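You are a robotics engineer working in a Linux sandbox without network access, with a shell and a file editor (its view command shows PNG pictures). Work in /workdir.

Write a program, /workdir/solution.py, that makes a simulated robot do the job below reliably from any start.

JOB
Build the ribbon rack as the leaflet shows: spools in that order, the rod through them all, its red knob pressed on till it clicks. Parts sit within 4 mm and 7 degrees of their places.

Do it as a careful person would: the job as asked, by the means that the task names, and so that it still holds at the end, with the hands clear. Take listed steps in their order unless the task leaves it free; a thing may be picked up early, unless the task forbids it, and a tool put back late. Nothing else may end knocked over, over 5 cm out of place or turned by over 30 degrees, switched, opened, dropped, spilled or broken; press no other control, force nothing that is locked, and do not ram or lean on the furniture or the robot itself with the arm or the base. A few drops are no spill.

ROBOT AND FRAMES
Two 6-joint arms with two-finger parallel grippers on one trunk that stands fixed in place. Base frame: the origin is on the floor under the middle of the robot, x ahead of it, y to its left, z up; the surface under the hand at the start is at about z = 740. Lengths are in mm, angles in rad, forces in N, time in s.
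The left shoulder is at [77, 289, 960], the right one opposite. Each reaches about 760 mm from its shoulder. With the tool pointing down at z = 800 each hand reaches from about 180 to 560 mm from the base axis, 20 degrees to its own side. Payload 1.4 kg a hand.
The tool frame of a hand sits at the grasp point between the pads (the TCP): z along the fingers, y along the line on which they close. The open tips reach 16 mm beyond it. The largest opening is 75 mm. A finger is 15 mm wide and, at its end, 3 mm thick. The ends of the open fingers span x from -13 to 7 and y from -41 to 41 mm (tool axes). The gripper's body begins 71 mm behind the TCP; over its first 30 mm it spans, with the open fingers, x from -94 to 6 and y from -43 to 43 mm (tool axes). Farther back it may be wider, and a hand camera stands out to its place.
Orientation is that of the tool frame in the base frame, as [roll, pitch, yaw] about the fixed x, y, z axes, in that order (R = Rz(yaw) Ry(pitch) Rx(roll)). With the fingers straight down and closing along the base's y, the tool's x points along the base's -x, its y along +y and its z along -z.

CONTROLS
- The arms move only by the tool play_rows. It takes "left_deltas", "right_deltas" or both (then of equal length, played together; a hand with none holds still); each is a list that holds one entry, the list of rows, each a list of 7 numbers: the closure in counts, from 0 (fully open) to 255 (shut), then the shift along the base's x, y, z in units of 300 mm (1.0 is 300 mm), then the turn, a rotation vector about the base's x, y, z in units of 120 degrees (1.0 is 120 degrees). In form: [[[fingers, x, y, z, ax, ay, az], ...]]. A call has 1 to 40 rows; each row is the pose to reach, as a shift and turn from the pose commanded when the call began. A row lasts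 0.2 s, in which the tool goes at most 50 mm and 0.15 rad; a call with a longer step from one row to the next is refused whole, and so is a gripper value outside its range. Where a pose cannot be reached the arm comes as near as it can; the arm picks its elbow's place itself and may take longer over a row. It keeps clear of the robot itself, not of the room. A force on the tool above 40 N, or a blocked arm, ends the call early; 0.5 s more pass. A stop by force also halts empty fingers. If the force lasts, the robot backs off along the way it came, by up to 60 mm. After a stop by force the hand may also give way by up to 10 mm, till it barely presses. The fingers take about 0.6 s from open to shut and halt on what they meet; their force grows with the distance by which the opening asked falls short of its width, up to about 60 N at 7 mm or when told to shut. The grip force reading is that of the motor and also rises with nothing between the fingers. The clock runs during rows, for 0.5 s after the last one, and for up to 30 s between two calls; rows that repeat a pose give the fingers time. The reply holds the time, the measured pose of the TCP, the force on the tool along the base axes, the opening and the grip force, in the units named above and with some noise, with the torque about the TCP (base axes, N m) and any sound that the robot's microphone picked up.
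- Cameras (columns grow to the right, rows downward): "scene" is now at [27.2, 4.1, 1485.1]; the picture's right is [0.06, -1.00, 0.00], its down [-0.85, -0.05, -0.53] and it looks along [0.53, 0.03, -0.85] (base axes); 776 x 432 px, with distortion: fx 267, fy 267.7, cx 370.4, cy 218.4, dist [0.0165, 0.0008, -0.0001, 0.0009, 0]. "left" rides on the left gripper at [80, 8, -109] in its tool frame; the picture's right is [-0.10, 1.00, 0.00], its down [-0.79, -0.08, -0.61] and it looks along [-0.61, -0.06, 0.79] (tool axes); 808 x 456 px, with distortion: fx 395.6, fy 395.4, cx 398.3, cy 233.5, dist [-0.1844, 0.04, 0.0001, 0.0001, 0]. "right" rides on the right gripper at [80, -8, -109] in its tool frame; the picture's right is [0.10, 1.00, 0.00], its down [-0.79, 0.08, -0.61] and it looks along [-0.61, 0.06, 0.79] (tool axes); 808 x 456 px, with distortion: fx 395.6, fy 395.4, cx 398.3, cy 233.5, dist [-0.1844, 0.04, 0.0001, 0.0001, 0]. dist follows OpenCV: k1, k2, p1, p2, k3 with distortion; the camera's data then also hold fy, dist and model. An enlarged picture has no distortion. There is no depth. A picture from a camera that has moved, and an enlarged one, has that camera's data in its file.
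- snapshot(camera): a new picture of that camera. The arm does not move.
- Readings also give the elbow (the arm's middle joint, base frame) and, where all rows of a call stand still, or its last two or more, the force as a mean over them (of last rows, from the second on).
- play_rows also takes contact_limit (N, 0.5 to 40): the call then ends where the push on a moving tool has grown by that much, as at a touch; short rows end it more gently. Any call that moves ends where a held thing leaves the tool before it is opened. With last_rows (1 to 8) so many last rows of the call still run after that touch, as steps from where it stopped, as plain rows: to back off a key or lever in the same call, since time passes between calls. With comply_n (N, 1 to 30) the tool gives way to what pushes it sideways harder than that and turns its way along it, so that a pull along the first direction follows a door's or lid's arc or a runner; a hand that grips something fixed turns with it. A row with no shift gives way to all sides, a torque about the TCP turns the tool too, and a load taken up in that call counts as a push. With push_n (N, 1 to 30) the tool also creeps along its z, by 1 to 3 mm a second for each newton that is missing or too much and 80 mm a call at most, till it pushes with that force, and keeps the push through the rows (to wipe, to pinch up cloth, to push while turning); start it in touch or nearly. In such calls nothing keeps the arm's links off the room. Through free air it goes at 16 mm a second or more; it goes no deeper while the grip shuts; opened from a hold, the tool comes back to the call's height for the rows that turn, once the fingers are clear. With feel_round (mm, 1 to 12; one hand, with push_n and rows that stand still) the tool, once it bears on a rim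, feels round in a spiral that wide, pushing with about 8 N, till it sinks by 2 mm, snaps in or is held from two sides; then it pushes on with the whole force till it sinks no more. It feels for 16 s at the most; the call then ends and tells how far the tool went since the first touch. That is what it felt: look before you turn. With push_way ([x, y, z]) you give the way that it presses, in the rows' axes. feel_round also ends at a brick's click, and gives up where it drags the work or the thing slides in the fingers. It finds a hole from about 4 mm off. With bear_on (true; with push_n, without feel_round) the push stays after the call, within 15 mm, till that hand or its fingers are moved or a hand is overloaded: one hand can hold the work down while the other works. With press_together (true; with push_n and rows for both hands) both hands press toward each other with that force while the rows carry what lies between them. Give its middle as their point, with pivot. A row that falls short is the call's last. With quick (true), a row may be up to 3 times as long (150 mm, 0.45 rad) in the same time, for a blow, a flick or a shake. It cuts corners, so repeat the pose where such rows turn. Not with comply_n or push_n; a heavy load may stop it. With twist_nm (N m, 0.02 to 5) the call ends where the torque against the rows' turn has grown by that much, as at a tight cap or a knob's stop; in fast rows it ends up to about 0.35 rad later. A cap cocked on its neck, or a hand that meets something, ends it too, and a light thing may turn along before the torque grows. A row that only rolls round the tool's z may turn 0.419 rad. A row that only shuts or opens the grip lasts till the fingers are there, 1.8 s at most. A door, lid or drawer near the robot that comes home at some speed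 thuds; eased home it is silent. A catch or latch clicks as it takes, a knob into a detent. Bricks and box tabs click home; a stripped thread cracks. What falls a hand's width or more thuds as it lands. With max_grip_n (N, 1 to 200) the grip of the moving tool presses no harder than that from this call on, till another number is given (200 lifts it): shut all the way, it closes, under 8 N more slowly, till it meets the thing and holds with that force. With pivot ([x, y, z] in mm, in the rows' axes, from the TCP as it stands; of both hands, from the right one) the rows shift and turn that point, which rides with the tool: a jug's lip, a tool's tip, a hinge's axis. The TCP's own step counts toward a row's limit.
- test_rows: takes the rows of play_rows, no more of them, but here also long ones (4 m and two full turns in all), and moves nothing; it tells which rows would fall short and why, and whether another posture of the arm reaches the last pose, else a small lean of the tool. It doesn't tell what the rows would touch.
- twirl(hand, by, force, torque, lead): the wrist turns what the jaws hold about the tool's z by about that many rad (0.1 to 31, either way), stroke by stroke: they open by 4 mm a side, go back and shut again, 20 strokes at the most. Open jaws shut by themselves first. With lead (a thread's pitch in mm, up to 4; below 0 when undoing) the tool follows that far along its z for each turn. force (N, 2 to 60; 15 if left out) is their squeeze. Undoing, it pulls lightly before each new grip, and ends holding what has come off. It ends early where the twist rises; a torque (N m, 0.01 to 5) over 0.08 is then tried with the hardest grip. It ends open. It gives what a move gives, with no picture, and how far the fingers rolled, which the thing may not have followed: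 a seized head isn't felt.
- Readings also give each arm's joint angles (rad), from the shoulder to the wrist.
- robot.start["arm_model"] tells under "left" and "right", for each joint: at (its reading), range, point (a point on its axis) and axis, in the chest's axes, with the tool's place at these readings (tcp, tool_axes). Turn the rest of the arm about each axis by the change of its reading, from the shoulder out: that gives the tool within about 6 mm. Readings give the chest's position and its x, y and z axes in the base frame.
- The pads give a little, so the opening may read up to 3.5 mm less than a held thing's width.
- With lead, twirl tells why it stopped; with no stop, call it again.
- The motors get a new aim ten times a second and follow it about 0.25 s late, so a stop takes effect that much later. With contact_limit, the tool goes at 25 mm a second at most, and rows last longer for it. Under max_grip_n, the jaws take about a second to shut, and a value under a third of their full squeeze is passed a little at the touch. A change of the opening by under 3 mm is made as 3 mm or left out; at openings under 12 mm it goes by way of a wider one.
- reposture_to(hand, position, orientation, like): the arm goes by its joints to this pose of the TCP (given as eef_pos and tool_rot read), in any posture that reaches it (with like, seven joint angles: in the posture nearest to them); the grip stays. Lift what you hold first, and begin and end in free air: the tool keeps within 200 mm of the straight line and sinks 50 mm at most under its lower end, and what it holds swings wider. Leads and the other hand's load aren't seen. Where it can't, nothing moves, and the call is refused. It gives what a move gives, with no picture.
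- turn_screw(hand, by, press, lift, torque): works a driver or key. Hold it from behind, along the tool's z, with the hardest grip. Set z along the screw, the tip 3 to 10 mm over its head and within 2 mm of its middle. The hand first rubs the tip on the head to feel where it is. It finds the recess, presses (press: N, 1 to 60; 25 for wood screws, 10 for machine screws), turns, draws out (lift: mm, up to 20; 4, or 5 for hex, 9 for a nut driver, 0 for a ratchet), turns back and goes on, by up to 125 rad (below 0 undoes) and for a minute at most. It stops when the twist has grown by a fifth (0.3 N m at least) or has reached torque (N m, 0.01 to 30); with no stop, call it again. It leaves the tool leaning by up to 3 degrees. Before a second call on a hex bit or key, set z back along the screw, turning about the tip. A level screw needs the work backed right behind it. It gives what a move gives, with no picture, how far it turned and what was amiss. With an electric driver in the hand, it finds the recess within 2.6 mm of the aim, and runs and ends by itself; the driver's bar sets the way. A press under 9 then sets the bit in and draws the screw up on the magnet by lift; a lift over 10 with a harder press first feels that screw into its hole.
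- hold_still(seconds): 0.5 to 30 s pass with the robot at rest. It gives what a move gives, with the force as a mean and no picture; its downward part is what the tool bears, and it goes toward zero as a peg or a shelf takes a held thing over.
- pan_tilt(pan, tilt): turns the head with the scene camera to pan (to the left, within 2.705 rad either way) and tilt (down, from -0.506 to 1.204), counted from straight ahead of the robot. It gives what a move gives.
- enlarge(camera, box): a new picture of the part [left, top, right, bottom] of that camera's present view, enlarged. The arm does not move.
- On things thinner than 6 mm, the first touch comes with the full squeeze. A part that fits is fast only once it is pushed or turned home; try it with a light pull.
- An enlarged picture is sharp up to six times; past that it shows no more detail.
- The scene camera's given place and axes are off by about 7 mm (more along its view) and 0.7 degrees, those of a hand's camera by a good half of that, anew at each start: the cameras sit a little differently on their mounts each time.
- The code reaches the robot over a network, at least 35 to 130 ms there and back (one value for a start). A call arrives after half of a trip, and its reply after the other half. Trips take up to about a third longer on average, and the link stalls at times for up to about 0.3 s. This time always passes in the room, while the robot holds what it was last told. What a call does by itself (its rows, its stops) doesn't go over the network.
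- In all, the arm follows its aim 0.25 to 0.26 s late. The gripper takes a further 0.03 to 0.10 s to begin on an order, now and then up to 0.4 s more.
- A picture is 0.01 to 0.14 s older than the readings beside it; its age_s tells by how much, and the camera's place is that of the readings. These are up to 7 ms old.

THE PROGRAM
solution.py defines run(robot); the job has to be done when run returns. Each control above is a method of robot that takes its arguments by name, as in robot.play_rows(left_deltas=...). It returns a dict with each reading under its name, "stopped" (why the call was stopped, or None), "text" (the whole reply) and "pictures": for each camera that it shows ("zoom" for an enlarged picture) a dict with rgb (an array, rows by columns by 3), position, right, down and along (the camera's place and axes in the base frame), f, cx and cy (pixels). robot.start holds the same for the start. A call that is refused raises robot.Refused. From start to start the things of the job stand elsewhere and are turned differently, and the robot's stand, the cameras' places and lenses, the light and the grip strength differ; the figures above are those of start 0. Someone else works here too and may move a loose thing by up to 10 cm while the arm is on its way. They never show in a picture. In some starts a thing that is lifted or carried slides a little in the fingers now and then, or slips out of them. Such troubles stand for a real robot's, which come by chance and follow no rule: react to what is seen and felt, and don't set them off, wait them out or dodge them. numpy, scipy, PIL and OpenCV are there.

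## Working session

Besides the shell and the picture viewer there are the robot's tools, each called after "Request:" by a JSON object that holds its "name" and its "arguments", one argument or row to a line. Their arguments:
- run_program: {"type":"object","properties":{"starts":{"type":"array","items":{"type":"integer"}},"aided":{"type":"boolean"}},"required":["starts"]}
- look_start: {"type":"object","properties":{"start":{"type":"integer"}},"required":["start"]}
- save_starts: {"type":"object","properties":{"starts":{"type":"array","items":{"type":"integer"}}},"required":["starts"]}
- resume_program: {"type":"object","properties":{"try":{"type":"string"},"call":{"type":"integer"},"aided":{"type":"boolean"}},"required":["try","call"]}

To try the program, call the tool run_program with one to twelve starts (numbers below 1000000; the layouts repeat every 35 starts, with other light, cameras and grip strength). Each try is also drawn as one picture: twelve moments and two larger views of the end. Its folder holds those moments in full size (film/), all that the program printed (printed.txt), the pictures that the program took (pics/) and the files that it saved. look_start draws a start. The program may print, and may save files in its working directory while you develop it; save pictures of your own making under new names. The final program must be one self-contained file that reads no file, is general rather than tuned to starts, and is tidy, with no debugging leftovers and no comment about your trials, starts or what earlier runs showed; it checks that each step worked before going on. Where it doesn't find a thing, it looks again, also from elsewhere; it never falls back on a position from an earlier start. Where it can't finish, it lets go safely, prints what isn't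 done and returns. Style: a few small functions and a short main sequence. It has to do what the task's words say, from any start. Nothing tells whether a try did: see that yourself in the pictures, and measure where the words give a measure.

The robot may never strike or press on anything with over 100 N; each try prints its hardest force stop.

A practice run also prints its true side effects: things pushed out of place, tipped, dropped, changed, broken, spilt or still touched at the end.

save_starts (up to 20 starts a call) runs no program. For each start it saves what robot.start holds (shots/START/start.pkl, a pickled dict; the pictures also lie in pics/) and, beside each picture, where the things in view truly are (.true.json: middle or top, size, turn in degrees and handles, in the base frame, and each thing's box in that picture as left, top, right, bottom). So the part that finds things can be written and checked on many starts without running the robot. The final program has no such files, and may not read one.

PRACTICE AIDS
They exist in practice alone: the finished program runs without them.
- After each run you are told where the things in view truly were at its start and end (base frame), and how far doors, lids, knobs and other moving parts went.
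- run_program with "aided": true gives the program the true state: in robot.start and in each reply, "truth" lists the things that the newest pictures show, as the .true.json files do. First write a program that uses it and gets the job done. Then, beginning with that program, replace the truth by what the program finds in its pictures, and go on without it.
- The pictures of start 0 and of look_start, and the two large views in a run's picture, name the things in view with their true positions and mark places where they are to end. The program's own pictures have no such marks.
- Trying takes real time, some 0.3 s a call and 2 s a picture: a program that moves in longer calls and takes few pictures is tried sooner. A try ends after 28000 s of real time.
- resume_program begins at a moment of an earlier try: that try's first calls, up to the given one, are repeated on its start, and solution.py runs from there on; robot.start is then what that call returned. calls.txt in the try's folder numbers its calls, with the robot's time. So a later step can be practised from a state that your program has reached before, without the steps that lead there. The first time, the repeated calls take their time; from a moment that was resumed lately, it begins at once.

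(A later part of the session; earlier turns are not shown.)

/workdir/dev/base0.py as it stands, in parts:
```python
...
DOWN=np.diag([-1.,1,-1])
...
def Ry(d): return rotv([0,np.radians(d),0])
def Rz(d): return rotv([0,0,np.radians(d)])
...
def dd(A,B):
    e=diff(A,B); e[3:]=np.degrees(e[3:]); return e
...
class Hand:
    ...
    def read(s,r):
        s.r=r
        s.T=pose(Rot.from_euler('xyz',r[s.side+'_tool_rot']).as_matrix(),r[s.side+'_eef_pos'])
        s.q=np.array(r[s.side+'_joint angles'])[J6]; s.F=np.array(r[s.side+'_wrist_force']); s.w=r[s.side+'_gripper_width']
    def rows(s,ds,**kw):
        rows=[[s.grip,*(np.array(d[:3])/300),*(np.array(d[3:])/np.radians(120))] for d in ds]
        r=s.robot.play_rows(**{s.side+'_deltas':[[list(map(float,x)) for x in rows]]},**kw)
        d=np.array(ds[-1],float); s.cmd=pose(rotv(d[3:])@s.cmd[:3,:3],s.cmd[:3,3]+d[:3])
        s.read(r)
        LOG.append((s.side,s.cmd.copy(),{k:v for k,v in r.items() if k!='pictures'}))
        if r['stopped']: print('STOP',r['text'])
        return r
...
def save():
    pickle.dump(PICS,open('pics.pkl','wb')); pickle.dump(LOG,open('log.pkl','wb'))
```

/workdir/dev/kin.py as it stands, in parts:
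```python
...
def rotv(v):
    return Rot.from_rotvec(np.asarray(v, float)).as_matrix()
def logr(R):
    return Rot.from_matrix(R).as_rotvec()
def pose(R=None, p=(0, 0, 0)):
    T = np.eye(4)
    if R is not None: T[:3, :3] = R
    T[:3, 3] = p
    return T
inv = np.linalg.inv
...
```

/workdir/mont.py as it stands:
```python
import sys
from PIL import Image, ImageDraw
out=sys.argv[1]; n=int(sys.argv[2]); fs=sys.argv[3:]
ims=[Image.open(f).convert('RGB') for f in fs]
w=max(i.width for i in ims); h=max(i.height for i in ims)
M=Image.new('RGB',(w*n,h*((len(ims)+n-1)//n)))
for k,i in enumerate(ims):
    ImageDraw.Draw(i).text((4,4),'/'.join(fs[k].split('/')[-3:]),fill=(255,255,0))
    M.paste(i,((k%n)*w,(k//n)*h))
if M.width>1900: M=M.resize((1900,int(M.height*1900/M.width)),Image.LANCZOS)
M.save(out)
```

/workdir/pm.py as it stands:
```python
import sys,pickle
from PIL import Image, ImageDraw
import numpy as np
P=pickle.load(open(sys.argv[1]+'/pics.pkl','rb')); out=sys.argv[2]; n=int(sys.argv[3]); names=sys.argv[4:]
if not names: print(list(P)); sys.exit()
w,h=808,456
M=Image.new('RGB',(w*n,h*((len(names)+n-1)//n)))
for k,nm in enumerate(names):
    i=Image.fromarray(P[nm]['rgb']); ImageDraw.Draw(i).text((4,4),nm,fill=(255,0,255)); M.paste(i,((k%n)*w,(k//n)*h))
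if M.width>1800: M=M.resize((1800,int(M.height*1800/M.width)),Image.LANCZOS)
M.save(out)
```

View /tmp/c.png

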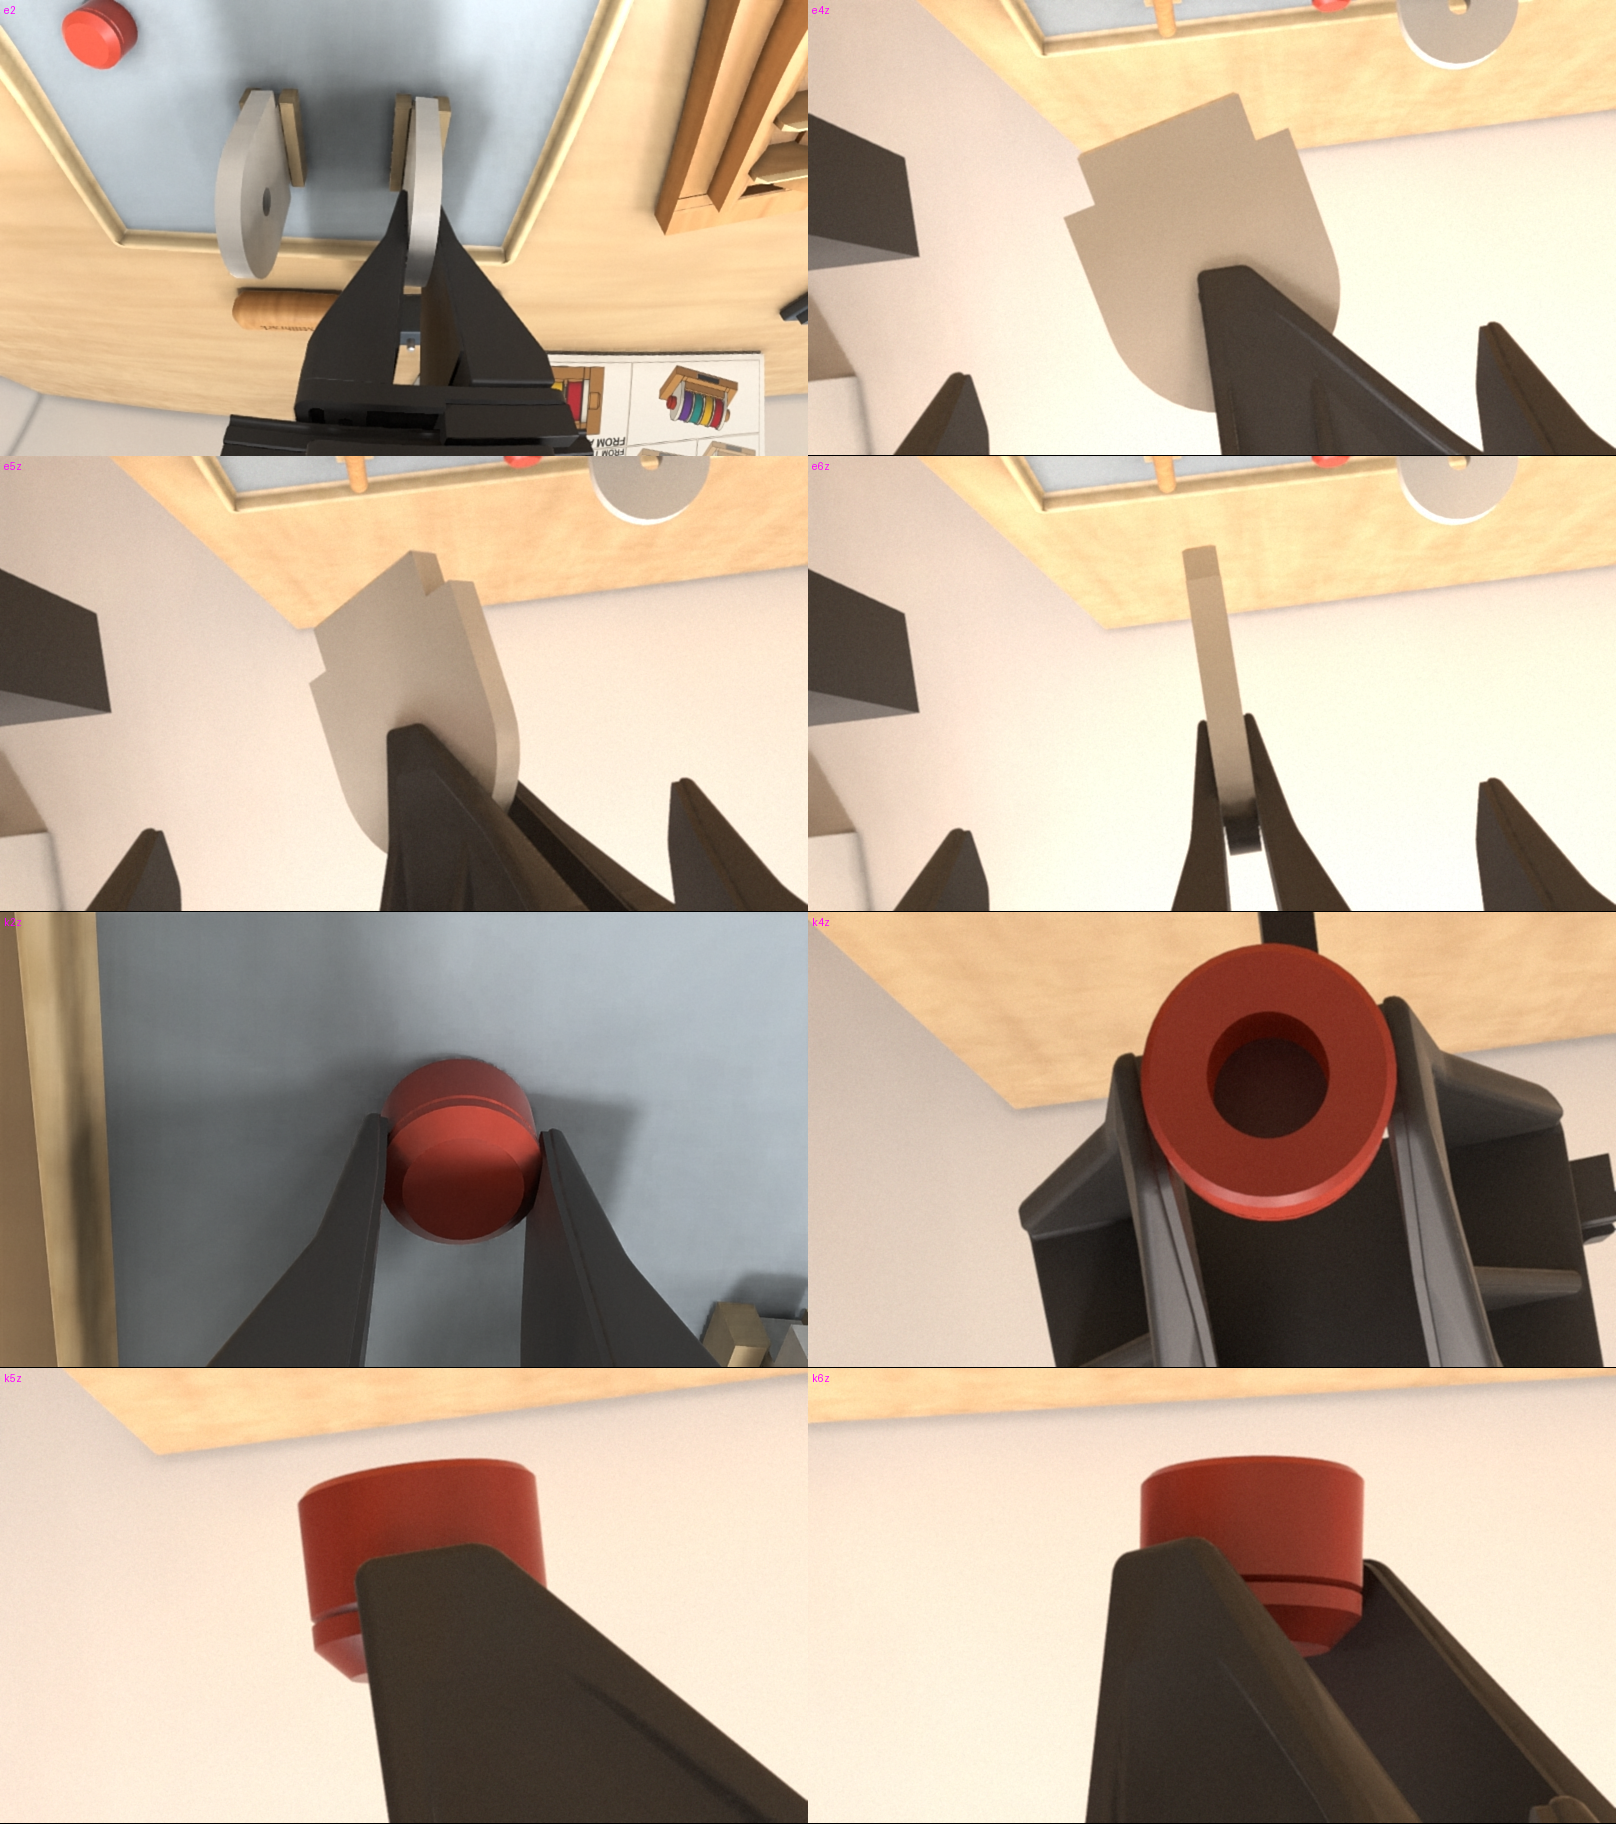

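```bash
cd /workdir
cat > /tmp/t.py <<'E'
import pickle,cv2,numpy as np
P=pickle.load(open('runs/006_start22/pics.pkl','rb'))
from PIL import Image
im=Image.new('RGB',(1616,912*2))
im.paste(Image.fromarray(P['bz1']['rgb']).resize((1616,912),Image.BICUBIC),(0,0))
im.paste(Image.open('runs/004_start2/pics/010_zoom.png').resize((1552,872),Image.BICUBIC),(0,912))
im.save('/tmp/c.png')
E
python3 /tmp/t.py
```

```text
(no output)
```

View /tmp/c.png

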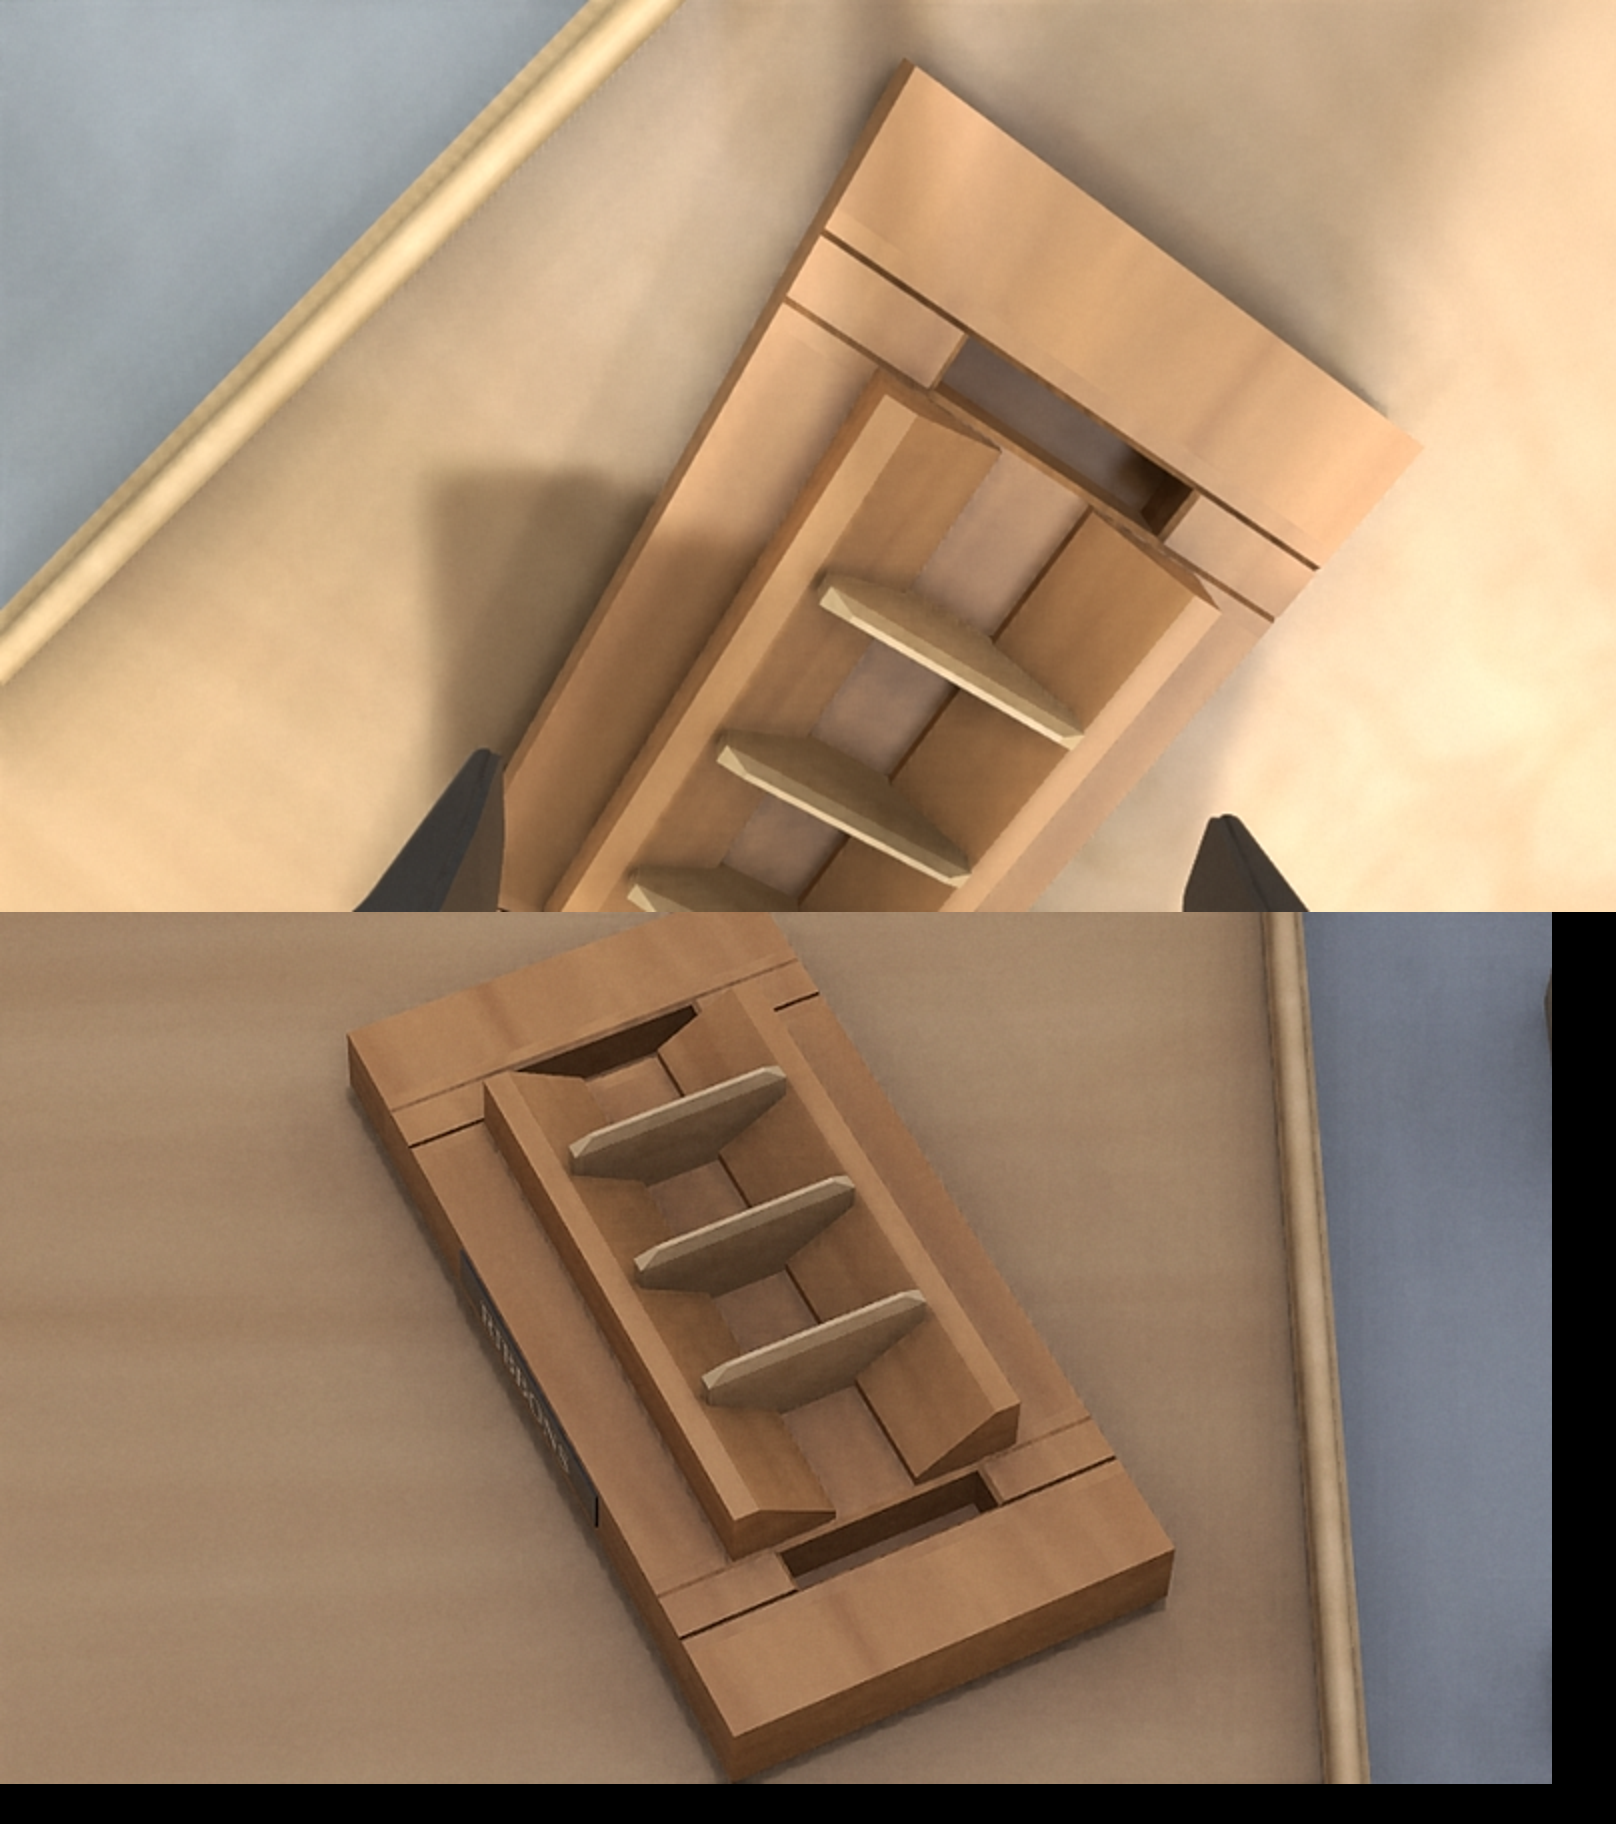

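```bash
cd /workdir; cat > /tmp/t.py <<'E'
import sys; sys.path.insert(0,'dev')
from kin import *
import pickle,json
from scipy.optimize import least_squares
np.set_printoptions(precision=2,suppress=True)
P=pickle.load(open('runs/006_start22/pics.pkl','rb'))
c1=json.load(open('runs/004_start2/pics/010_zoom.json')); c2=P['bz1']
A=[('-85,-44,h',348,1036),('85,-44,h',735,1736),('85,44,h',1174,1550),('85,-44,0',733,1781),('85,44,0',1165,1598),('-85,-44,0',350,1085),
('so,-44,h',680,1637),('so,44,h',1114,1458),('si,-44,h',657,1597),('si,44,h',1090,1417),('-so,-44,h',392,1111),('-si,-44,h',410,1146),('-si,44,h',818,993),('-so,44,h',799,959),
('rl,-ro,rh',733,1520),('rl,-ri,rh',757,1509),('rl,-ro,h',732,1560),('rl,-rb,rt',835,1513),('rl,ro,rh',1019,1405),('rl,ri,rh',1000,1407),('rl,ro,h',1016,1443),('rl,rb,rt',916,1478),
('-rl,-ro,rh',484,1085),('-rl,-ri,rh',509,1073),('so,-sw,h',795,1590),('so,sw,h',1003,1505),('si,-sw,h',776,1551),('si,sw,h',981,1463),
('dx,-dr,dh',722,1370),('dx,dr,dh',908,1293),('0,-dr,dh',653,1254),('0,dr,dh',838,1177),('-dx,-dr,dh',587,1141),('-dx,dr,dh',770,1067),('dx+dt,-dw,dl',708,1389),('dx-dt,-dw,dl',703,1379),('dx+dt,dw,dl',926,1300),('-lw,-44,lh',462,1250),('lw,-44,lh',598,1497),('lw,-44,ll',597,1526)]
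B=[('85,44,h',915,66),('85,44,0',905,58),('85,-44,h',1424,445),('so,44,h',824,231),('si,44,h',786,299),('so,-44,h',1319,569),('si,-44,h',1273,620),('rl,ro,rh',885,394),('rl,ri,rh',916,410),('rl,ro,h',878,369),('rl,-ro,rh',1221,608),('rl,-ri,rh',1197,589),('rl,rb,rt',1001,449),('rl,-rb,rt',1090,510),('so,sw,h',964,330),('si,sw,h',927,387),('so,-sw,h',1199,491),('si,-sw,h',1164,542),('dx+dt,dw,dl',827,587),('dx-dt,dw,dl',820,601),('dx+dt,-dw,dl',1083,735),('dx-dt,-dw,dl',1073,750),('dx,dr,dh',848,609),('dx,-dr,dh',1066,737),('0,dr,dh',744,768),('0,-dr,dh',955,875)]
par=dict(h=14,so=64,si=55,rl=54,ro=28,ri=23,rh=28,rb=8,rt=15,sw=21,dx=27,dr=18,dh=39,dt=1.2,dw=22,dl=35,lw=30,lh=12,ll=2)
def cam(c): return pose(np.array([c['right'],c['down'],c['along']]).T,c['position'])
T0=[inv(cam(c1))@pose(rotv([0,0,np.radians(-158)]),[554,-60,740]),inv(cam(c2))@pose(rotv([0,0,np.radians(-164)]),[451,-74,740])]
def res(x):
    d=dict(zip(par,x[12:])); o=[]
    for k,(L,c,off) in enumerate([(A,c1,912),(B,c2,0)]):
        T=T0[k]@pose(rotv(x[6*k:6*k+3]),x[6*k+3:6*k+6])
        for e,u,v in L:
            X=T[:3,:3]@np.array(eval(e,d),float)+T[:3,3]
            o+=[c['f']*X[0]/X[2]+c['cx']-(u/2-.25),c['f']*X[1]/X[2]+c['cy']-((v-off)/2-.25)]
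    return np.array(o)
r=least_squares(res,np.r_[np.zeros(12),list(par.values())],loss='soft_l1')
print({k:round(float(v),2) for k,v in zip(par,r.x[12:])}); print(np.std(r.fun),abs(r.fun).max()); print(np.degrees(r.x[[0,1,2,6,7,8]]),r.x[[3,4,5,9,10,11]])
E
python3 /tmp/t.py
```

```text
{'h': 16.47, 'so': 63.61, 'si': 54.52, 'rl': 53.4, 'ro': 28.75, 'ri': 24.14, 'rh': 29.68, 'rb': 8.19, 'rt': 18.4, 'sw': 21.18, 'dx': 27.99, 'dr': 19.0, 'dh': 36.6, 'dt': 1.18, 'dw': 22.16, 'dl': 34.37, 'lw': 29.89, 'lh': 14.0, 'll': 4.18}
0.7781151038194207 2.699063939458995
[-0.14  1.04  0.56  0.14  2.69  2.77] [-14.95  -0.77  10.35  -3.06 -14.76   1.68]
```

```bash
cd /workdir; cat > dev/vis.py <<'E'
import cv2
from scipy.spatial import ConvexHull

def apply(T, P):
    return np.asarray(P, float) @ T[:3, :3].T + T[:3, 3]
def unit(v):
    return v / np.maximum(np.linalg.norm(v, axis=-1, keepdims=True), 1e-9)
def twist(x):
    return pose(rotv(x[3:]), x[:3])

class Shape:
    """A part as the edges that show in pictures and the convex solids that hide them."""
    SPACING = 1.5
    def __init__(self):
        self.points, self.ways = np.zeros((0, 3)), np.zeros((0, 3))
        self.tubes, self.solids, self.corners = [], [], np.zeros((0, 3))
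        self.fixed_n = None
    def line(self, *corners):
        corners = np.array(corners, float)
        for a, b in zip(corners, corners[1:]):
            n = max(1, round(np.linalg.norm(b - a) / self.SPACING))
            if NLOG is not None: n = NLOG(n)
            self.points = np.vstack([self.points, a + np.outer((np.arange(n) + .5) / n, b - a)])
            self.ways = np.vstack([self.ways, np.tile(unit(b - a), (n, 1))])
    def ring(self, x, r, arc=2 * np.pi):
        n = max(12, round(arc * r / self.SPACING))
        if NLOG is not None: n = NLOG(n)
        a = (np.arange(n) + .5) / n * arc
        self.points = np.vstack([self.points, np.c_[0 * a + x, r * np.cos(a), r * np.sin(a)]])
        self.ways = np.vstack([self.ways, np.c_[0 * a, -np.sin(a), np.cos(a)]])
    def solid(self, corners):
        self.corners = np.vstack([self.corners, corners])
        self.solids.append(np.unique(ConvexHull(corners).equations.round(4), axis=0))
    def turned(self, *profile):
        a = np.linspace(0, 2 * np.pi, 24, endpoint=False)
        self.solid(np.vstack([np.c_[0 * a + x, r * np.cos(a), r * np.sin(a)] for x, r in profile]))
    def tube(self, x0, x1, r, half=False):
        n = max(2, round(abs(x1 - x0) / self.SPACING))
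        if NLOG is not None: n = NLOG(n)
        self.tubes.append((x0 + (np.arange(n) + .5) / n * (x1 - x0), r))
    def edges(self, eye):
        P, D = [self.points], [self.ways]
        for x, r in self.tubes:
            for side in (1, -1):
                a = np.arctan2(eye[2], eye[1]) + side * np.arccos(min(1, r / np.hypot(eye[1], eye[2])))
                P.append(np.c_[x, 0 * x + r * np.cos(a), 0 * x + r * np.sin(a)])
                D.append(np.tile([1., 0, 0], (len(x), 1)))
        return np.vstack(P), np.vstack(D)
    def hides(self, P, eye, grow):
        hidden = np.zeros(len(P), bool)
        for planes in self.solids:
            a = P @ planes[:, :3].T + planes[:, 3] - grow
            b = planes[:, :3] @ eye + planes[:, 3] - grow
            t = a / np.where(abs(a - b) < 1e-9, 1e-9, a - b)
            enter = np.where(a > 0, np.where(b > 0, 2, t), 0).max(axis=1)
            leave = np.where((b > 0) & (a <= 0), t, 1).min(axis=1)
            hidden |= enter < leave
        return hidden
NLOG = None
def box(xs, ys, zs):
    return np.array([(x, y, z) for x in xs for y in ys for z in zs], float)

class View:
    """An undistorted picture with the pose of its camera."""
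    def __init__(self, picture):
        self.rgb = picture['rgb']
        self.T = pose(Rot.from_matrix(np.array([picture[k] for k in ('right', 'down', 'along')]).T).as_matrix(), picture['position'])
        self.f, self.centre = picture['f'], np.array([picture['cx'], picture['cy']])
        self.size = np.array(self.rgb.shape[1::-1])
        self.blockers = []
        log = cv2.GaussianBlur(np.log(self.rgb.astype(np.float32) + 25), (0, 0), .9)
        mean = log.mean(axis=2, keepdims=True)
        log = mean + 2 * (log - mean)
        self.gx, self.gy = (cv2.Sobel(log, cv2.CV_32F, dx, 1 - dx) / 8 for dx in (1, 0))
        self.faint = max(.008, 3 * np.median(np.linalg.norm(self.gx, axis=2)))
    def project(self, P):
        X = apply(inv(self.T), P)
        return self.f * X[..., :2] / np.maximum(X[..., 2:], 1) + self.centre
    def outline(self, bodies, others=(), slack=1.0):
        """Visible edge points of the bodies, their pixels and the edges' normals in the picture."""
        eye = self.T[:3, 3]
        P, D = [], []
        for shape, T in bodies:
            p, d = shape.edges(apply(inv(T), eye))
            P.append(apply(T, p)); D.append(d @ T[:3, :3].T)
        P, D = np.vstack(P), np.vstack(D)
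        uv = self.project(P)
        seen = ((uv > 4) & (uv < self.size - 5)).all(axis=1) & (np.linalg.norm(np.cross(D, unit(P - eye)), axis=1) > .15)
        for group, grow in ((bodies, -.12), (others, -.12), (self.blockers, slack)):
            for shape, T in group:
                back = inv(T)
                seen[seen] = ~shape.hides(apply(back, P[seen]), apply(back, eye), grow)
        way = unit(self.project(P + .1 * D) - uv)
        self.seen = seen
        return P[seen], uv[seen], np.c_[-way[:, 1], way[:, 0]][seen]
    def contrast(self, uv, normal):
        """How clearly an edge with this normal runs through these pixels (points by offsets)."""
        at = uv.astype(np.float32)
        gx, gy = (cv2.remap(g, at[..., 0], at[..., 1], cv2.INTER_LINEAR) for g in (self.gx, self.gy))
        nx, ny = normal[:, None, :1].astype(np.float32), normal[:, None, 1:].astype(np.float32)
        across = np.linalg.norm(gx * nx + gy * ny, axis=2)
        return np.maximum(across - 1.5 * np.linalg.norm(gy * nx - gx * ny, axis=2), 0)
    def crossings(self, uv, normal, reach):
        """Offsets of the edges that cross each normal within reach, and their weights."""
        steps = np.arange(-reach, reach + 1.)
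        c = self.contrast(uv[:, None] + steps[:, None] * normal[:, None], normal)
        a, b, d = c[:, :-2], c[:, 1:-1], c[:, 2:]
        peak = (b > a) & (b >= d)
        offset = steps[1:-1] + np.where(peak, (d - a) / np.maximum(2 * (2 * b - a - d), 1e-9), 0)
        return offset, peak * b * b / (b * b + self.faint ** 2)
    def slopes(self, P, normal, frame):
        """Pixels moved along the normals by a small motion in the given frame."""
        X = apply(inv(self.T), P)
        g = self.f / X[:, 2:] * np.c_[normal, -(normal * X[:, :2]).sum(axis=1) / X[:, 2]]
        g = g @ self.T[:3, :3].T @ frame[:3, :3]
        return np.c_[g, np.cross(apply(inv(frame), P), g)]

def moved(bodies, M):
    return [(shape, M @ T) for shape, T in bodies]

def fit(views, bodies, frame, spread, others=(), x=None, blurs=(6, 4, 2.5, 1.5, 1, 1)):
    """The motion that lays the bodies' edges on those of the pictures, and how well they match.

    spread is how far the bodies may be off along and about the frame's axes (mm, degrees)."""
    prior = np.diag(1 / np.maximum(np.r_[spread[:3], np.radians(spread[3:])], 1e-5) ** 2)
    x = np.zeros(6) if x is None else np.array(x, float)
    for blur in blurs:
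        here = frame @ twist(x)
        found = []
        for view in views:
            P, uv, normal = view.outline(moved(bodies, here @ inv(frame)), others)
            if len(P):
                found.append((view.slopes(P, normal, here), *view.crossings(uv, normal, int(3 * blur) + 2)))
        if not found:
            return np.eye(4), 0., np.inf * np.ones(6)
        J, offset, weight = (np.vstack(a) for a in zip(*found))
        step = np.zeros(6)
        for _ in range(5):
            w = weight * np.exp(-.5 * ((offset - (J @ step)[:, None]) / blur) ** 2)
            total = w.sum(axis=1)
            trust = total / (total + .3) / (4 + blur ** 2)
            goal = (w * offset).sum(axis=1) / np.maximum(total, 1e-9)
            H = J.T @ (trust[:, None] * J) + prior
            step = np.linalg.solve(H, J.T @ (trust * goal) - prior @ x)
        M = twist(x) @ twist(step)
        x = np.r_[M[:3, 3], logr(M[:3, :3])]
    sd = np.sqrt(np.diag(inv(H))); sd[3:] = np.degrees(sd[3:])
    return frame @ twist(x) @ inv(frame), float(w.max(axis=1).mean()), sd

def best_shifts(view, bodies, others, reach, count=3):
    """The pixel shifts, within reach, at which the bodies' outline matches best, with their scores."""
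    P, uv, normal = view.outline(bodies, others)
    if len(P) < 10:
        return []
    pick = np.linspace(0, len(P) - 1, min(len(P), 260)).astype(int)
    uv, normal = uv[pick], normal[pick]
    maps, cell = view.edge_maps()
    n = int(reach / cell) + 1
    padded = np.pad(maps, ((0, 0), (n, n + 1), (n, n + 1)))
    total = np.zeros((2 * n + 1, 2 * n + 1), np.float32)
    turn = np.round(np.arctan2(normal[:, 1], normal[:, 0]) / np.pi * len(maps)).astype(int) % len(maps)
    for k, (u, v) in zip(turn, (uv / cell).astype(int)):
        total += padded[k, v:v + 2 * n + 1, u:u + 2 * n + 1]
    v, u = np.nonzero(total == cv2.dilate(total, np.ones((5, 5))))
    order = np.argsort(-total[v, u])[:count]
    return [(total[v[i], u[i]] / len(uv), (np.array([u[i], v[i]]) - n) * cell) for i in order]

def _edge_maps(self, cell=3, turns=12):
    if not hasattr(self, 'maps'):
        maps = []
        xx, xy, yy = ((a * b).sum(axis=2) for a, b in ((self.gx, self.gx), (self.gx, self.gy), (self.gy, self.gy)))
        for a in np.arange(turns) * np.pi / turns:
            across = np.maximum(xx * np.cos(a) ** 2 + xy * np.sin(2 * a) + yy * np.sin(a) ** 2, 0)
            c = np.maximum(np.sqrt(across) - 2 * np.sqrt(np.maximum(xx + yy - across, 0)), 0) ** 2
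            c = cv2.dilate((c / (c + self.faint ** 2)).astype(np.float32), np.ones((3, 3)))
            c = cv2.resize(c, tuple(self.size // cell), interpolation=cv2.INTER_AREA)
            maps.append(cv2.GaussianBlur(c, (0, 0), .7))
        self.maps = np.array(maps)
    return self.maps, cell
View.edge_maps = _edge_maps
E
cat > dev/shapes0.py <<'E'
BASEP=dict(h=16.3,so=63.6,si=54.5,rl=53.4,ro=28.8,ri=24.1,rh=29.7,rb=8.2,rt=18.4,sw=21.2,dx=28,dr=19,dh=36.6,dt=1.2,dw=22.1,dl=34.4)
def base_shape(h,so,si,rl,ro,ri,rh,rb,rt,sw,dx,dr,dh,dt,dw,dl):
    s=Shape()
    s.solid(box((-85,85),(-44,44),(0,h)))
    for z in (0,h): s.line((-85,-44,z),(85,-44,z),(85,44,z),(-85,44,z),(-85,-44,z))
    for a in (1,-1):
        for x in (si,so): s.line((a*x,-44,h),(a*x,44,h))
        section=[(a*ro,h),(a*ro,rh),(a*ri,rh),(a*rb,rt),(a*rb,h)]
        s.solid([(x,y,z) for x in (-rl,rl) for y,z in section])
        for y,z in section[:4]: s.line((-rl,y,z),(rl,y,z))
        for b in (1,-1):
            s.line((a*85,b*44,0),(a*85,b*44,h))
            s.line((a*si,b*sw,h),(a*so,b*sw,h))
            s.line(*[(b*rl,y,z) for y,z in section[:4]])
    for x in (-dx,0,dx):
        s.solid(np.vstack([box((x-dt,x+dt),(-dw,dw),(h,dl)),box((x,),(-dr,dr),(dh,))]))
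        s.line((x,-dr,dh),(x,dr,dh))
        for a in (1,-1):
            s.line((x+a*dt,-dw,rh-1),(x+a*dt,-dw,dl),(x+a*dt,dw,dl),(x+a*dt,dw,rh-1))
    return s
ENDP=dict(t=4,w=28,hole=5.6,sh=30,tw=20,tl=42)
def end_shape(t,w,hole,sh,tw,tl):
    s=Shape()
    a=np.linspace(0,np.pi,17)
    s.solid([(x,y,z) for x in (-t,t) for y,z in [*zip(w*np.cos(a),w*np.sin(a)),(w,-sh),(-w,-sh)]])
    s.solid(box((-t,t),(-tw,tw),(-tl,-sh)))
    for x in (-t,t):
        s.ring(x,w,np.pi); s.ring(x,hole)
        s.line((x,w,0),(x,w,-sh),(x,tw,-sh),(x,tw,-tl),(x,-tw,-tl),(x,-tw,-sh),(x,-w,-sh),(x,-w,0))
    for b in (1,-1):
        s.line((-t,b*w,-sh),(t,b*w,-sh)); s.line((-t,b*tw,-tl),(t,b*tw,-tl))
    s.tube(-t,t,w)
    return s
SPOOLP=dict(t=12,ft=10.3,r=27,rr=25.3,l1=18,l2=11,hole=7)
def spool_shape(t,ft,r,rr,l1,l2,hole):
    s=Shape()
    s.turned((-ft,rr),(ft,rr)); s.tube(-ft,ft,rr)
    for a in (1,-1):
        s.turned((a*ft,r),(a*t,r))
        for x,q in ((t,r),(ft,r),(ft,rr),(t,l1),(t,l2),(t,hole)): s.ring(a*x,q)
    return s
RODP=dict(r=5,c=1.5,rt=3.7,l=143,hr=11,hl=156,hc=2,hr2=9)
def rod_shape(r,c,rt,l,hr,hl,hc,hr2):
    s=Shape()
    s.turned((0,rt),(-c,r),(-l,r)); s.turned((-l,hr),(-hl,hr),(-hl-hc,hr2))
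    s.tube(-c,-l,r); s.tube(-l,-hl,hr)
    for x,q in ((0,rt),(-l,hr),(-hl,hr),(-hl-hc,hr2)): s.ring(x,q)
    return s
KNOBP=dict(r=11,c=1,g=11.5,l=14,top=17,rt=7.8)
def knob_shape(r,c,g,l,top,rt):
    s=Shape()
    s.turned((0,r-c),(c,r),(l,r),(top,rt)); s.tube(c,l,r)
    for x,q in ((c,r),(g,r),(l,r),(top,rt)): s.ring(x,q)
    return s
FINGP=dict(tz=13,xa=6,xb=-6,ta=2.5,bx=-55,bz=-55,ax=6,gap=3)
def crude_finger():
    s=Shape()
    s.solid(np.vstack([box((-13,8),(-1,4),(17,)),box((-65,8),(-1,30),(-60,))]))
    s.solid(box((-94,8),(-80,45),(-60,-120)))
    return s
E
cat > dev/dbg.py <<'E'
from PIL import Image, ImageDraw
def overlay(view,bodies,others=(),scale=1,label=''):
    im=cv2.resize(view.rgb,None,fx=scale,fy=scale,interpolation=cv2.INTER_CUBIC) if scale!=1 else view.rgb.copy()
    P,uv,n=view.outline(bodies,others)
    if len(P):
        off,w=view.crossings(uv,n,3); ok=(w*np.exp(-.5*off**2)).max(axis=1)>.3
        for (u,v),o in zip((uv+.5)*scale-.5,ok): cv2.circle(im,(int(round(u)),int(round(v))),0 if scale<1.5 else 1,(0,255,0) if o else (255,0,255),-1)
    cv2.putText(im,label,(4,14),0,.5,(255,255,0),1)
    return im
def sheet(ims,n,out,maxw=1800):
    h=max(i.shape[0] for i in ims); w=max(i.shape[1] for i in ims)
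    M=np.zeros((h*((len(ims)+n-1)//n),w*n,3),np.uint8)
    for k,i in enumerate(ims): M[(k//n)*h:(k//n)*h+i.shape[0],(k%n)*w:(k%n)*w+i.shape[1]]=i
    M=Image.fromarray(M)
    if M.width>maxw: M=M.resize((maxw,int(M.height*maxw/M.width)),Image.LANCZOS)
    M.save(out)
E
cat > dev/meas.py <<'E'
import pickle,json,time
for f in ('kin','vis','shapes0','base0','dbg'): exec(open(f'/workdir/dev/{f}.py').read())
FING=crude_finger()
def tool_of(view,side):
    d=pickle.load(open('/workdir/shots/0/start.pkl','rb'))
    return view.T@inv(View(d['pictures'][side]).T)@pose(Rot.from_euler('xyz',d[side+'_tool_rot']).as_matrix(),d[side+'_eef_pos'])
def fingers(T,w):
    return [(FING,T@pose(np.diag([1.,a,1]),[0,a*w/2,0])) for a in (1,-1)]
def coarse(view,bodies,frame,spread,others=(),reach=80,turns=((0,0,0),)):
    best=None
    c=[]
    for t in turns:
        M=frame@pose(rotv(np.radians(t)))@inv(frame)
        for sc,sh in best_shifts(view,moved(bodies,M),others,reach): c.append((sc,sh,t))
    c.sort(key=lambda a:-a[0])
    for sc,sh,t in c[:5]:
        z=apply(inv(view.T),bodies[0][1][:3,3])[2]
        d=frame[:3,:3].T@view.T[:3,:3]@np.r_[sh*z/view.f,0]
        r=fit([view],bodies,frame,spread,others,x=np.r_[d,np.radians(t)])
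        if best is None or r[1]>best[1]: best=r
    return best
def calibrate(make,par,items,free=None,iters=5):
    """items: [view,T]; refines par and all T."""
    global NLOG
    par=dict(par); keys=free or list(par)
    for it in range(iters):
        ns=[]; NLOG=lambda n:(ns.append(n),n)[1]; S=make(**par); alt=[]
        for k in keys:
            q=iter(ns); NLOG=lambda n:next(q); alt.append(make(**{**par,k:par[k]+.01}))
        NLOG=None
        n=len(keys)+6*len(items); H=np.diag([1/4]*len(keys)+[1e-3,1e-3,1e-3,30,30,30]*len(items)); g=np.zeros(n); sc=[]
        for i,(v,T) in enumerate(items):
            P,uv,nm=v.outline([(S,T)]); seen=v.seen; eye=apply(inv(T),v.T[:3,3])
            J=np.zeros((len(P),n))
            for j,A in enumerate(alt): J[:,j]=((v.project(apply(T,A.edges(eye)[0][seen]))-uv)*nm).sum(1)/.01
            J[:,len(keys)+6*i:len(keys)+6*i+6]=v.slopes(P,nm,T)
            blur=max(1,3-it*.5)
            off,w=v.crossings(uv,nm,int(3*blur)+2); w=w*np.exp(-.5*(off/blur)**2); tot=w.sum(1); tr=tot/(tot+.3); goal=(w*off).sum(1)/np.maximum(tot,1e-9)
            H+=J.T@(tr[:,None]*J); g+=J.T@(tr*goal); sc.append(w.max(1).mean())
        x=np.linalg.solve(H,g)
        for j,k in enumerate(keys): par[k]=round(float(par[k]+x[j]),3)
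        for i,itn in enumerate(items): itn[1]=itn[1]@twist(x[len(keys)+6*i:len(keys)+6*i+6])
    print({k:round(v,2) for k,v in par.items()}); print('sd',np.sqrt(np.diag(inv(H)))[:len(keys)],'scores',np.array(sc))
    return par
E
cat > /tmp/t.py <<'E'
exec(open('dev/meas.py').read())
P=pickle.load(open('runs/006_start22/pics.pkl','rb'))
S=base_shape(**BASEP); B=pose(Rz(-164),[451,-74,740]); items=[]
for i in range(6):
    v=View(P[f'bz{i}']); T=tool_of(v,'right'); v.blockers=fingers(T,75); t=time.time()
    M,q,sd=coarse(v,[(S,B)],pose(None,B[:3,3]),[15,15,15,4,4,4],turns=[(0,0,a) for a in (-4,0,4)])
    print(i,q,sd,'tool err',dd(inv(M)@T,T),time.time()-t,v.faint); items.append([v,M@B])
c=json.load(open('runs/004_start2/pics/010_zoom.json')); c['rgb']=np.array(Image.open('runs/004_start2/pics/010_zoom.png').convert('RGB'))
v=View(c); B=pose(Rz(-158),[554,-60,740]); M,q,sd=coarse(v,[(S,B)],pose(None,B[:3,3]),[15,15,15,2,2,2]); print(q,sd,dd(M@B,B)); items.append([v,M@B])
par=calibrate(base_shape,BASEP,items,iters=12)
S=base_shape(**par)
sheet([overlay(v,[(S,T)]) for v,T in items[1:5]],2,'/tmp/c.png')
E
python3 /tmp/t.py
```

```text
0 0.7320886096687522 [0.07 0.09 0.2  0.22 0.18 0.06] tool err [  0.83 -13.02  -0.29  -0.54   2.7   -2.61] 0.24220776557922363 0.015691442
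1 0.7085650536236235 [0.09 0.09 0.23 0.17 0.22 0.06] tool err [  4.82 -13.21  -1.39  -0.4    2.86  -2.55] 0.249467134475708 0.015769202
2 0.69712488815249 [0.06 0.09 0.16 0.18 0.12 0.06] tool err [  7.19 -10.02  -3.61  -0.55   3.    -2.46] 0.2852771282196045 0.013130193
3 0.7144058572978796 [0.06 0.07 0.17 0.17 0.13 0.05] tool err [ 6.14 -8.33 -3.22 -0.07  1.58 -2.56] 0.27625060081481934 0.012955196
4 0.6912640218255126 [0.05 0.06 0.14 0.15 0.12 0.05] tool err [  6.44 -11.31  -2.28  -0.36   2.69  -2.29] 0.29961490631103516 0.015674189
5 0.6833961263836115 [0.05 0.06 0.13 0.15 0.12 0.05] tool err [  6.26 -11.93  -2.13  -0.15   2.59  -2.35] 0.2996079921722412 0.016263075
0.7155550209809115 [0.45 0.08 0.62 0.13 0.12 0.06] [13.5   6.34 10.96  0.45 -1.29  0.68]
{'h': 15.81, 'so': 64.2, 'si': 54.85, 'rl': 53.61, 'ro': 28.76, 'ri': 23.69, 'rh': 29.58, 'rb': 8.09, 'rt': 18.53, 'sw': 21.05, 'dx': 28.4, 'dr': 19.0, 'dh': 35.58, 'dt': 1.49, 'dw': 23.44, 'dl': 33.86}
sd [0.09 0.02 0.02 0.02 0.01 0.02 0.1  0.01 0.09 0.04 0.02 2.   0.11 0.01 0.05 0.11] scores [0.86 0.84 0.8  0.83 0.83 0.82 0.82]
```

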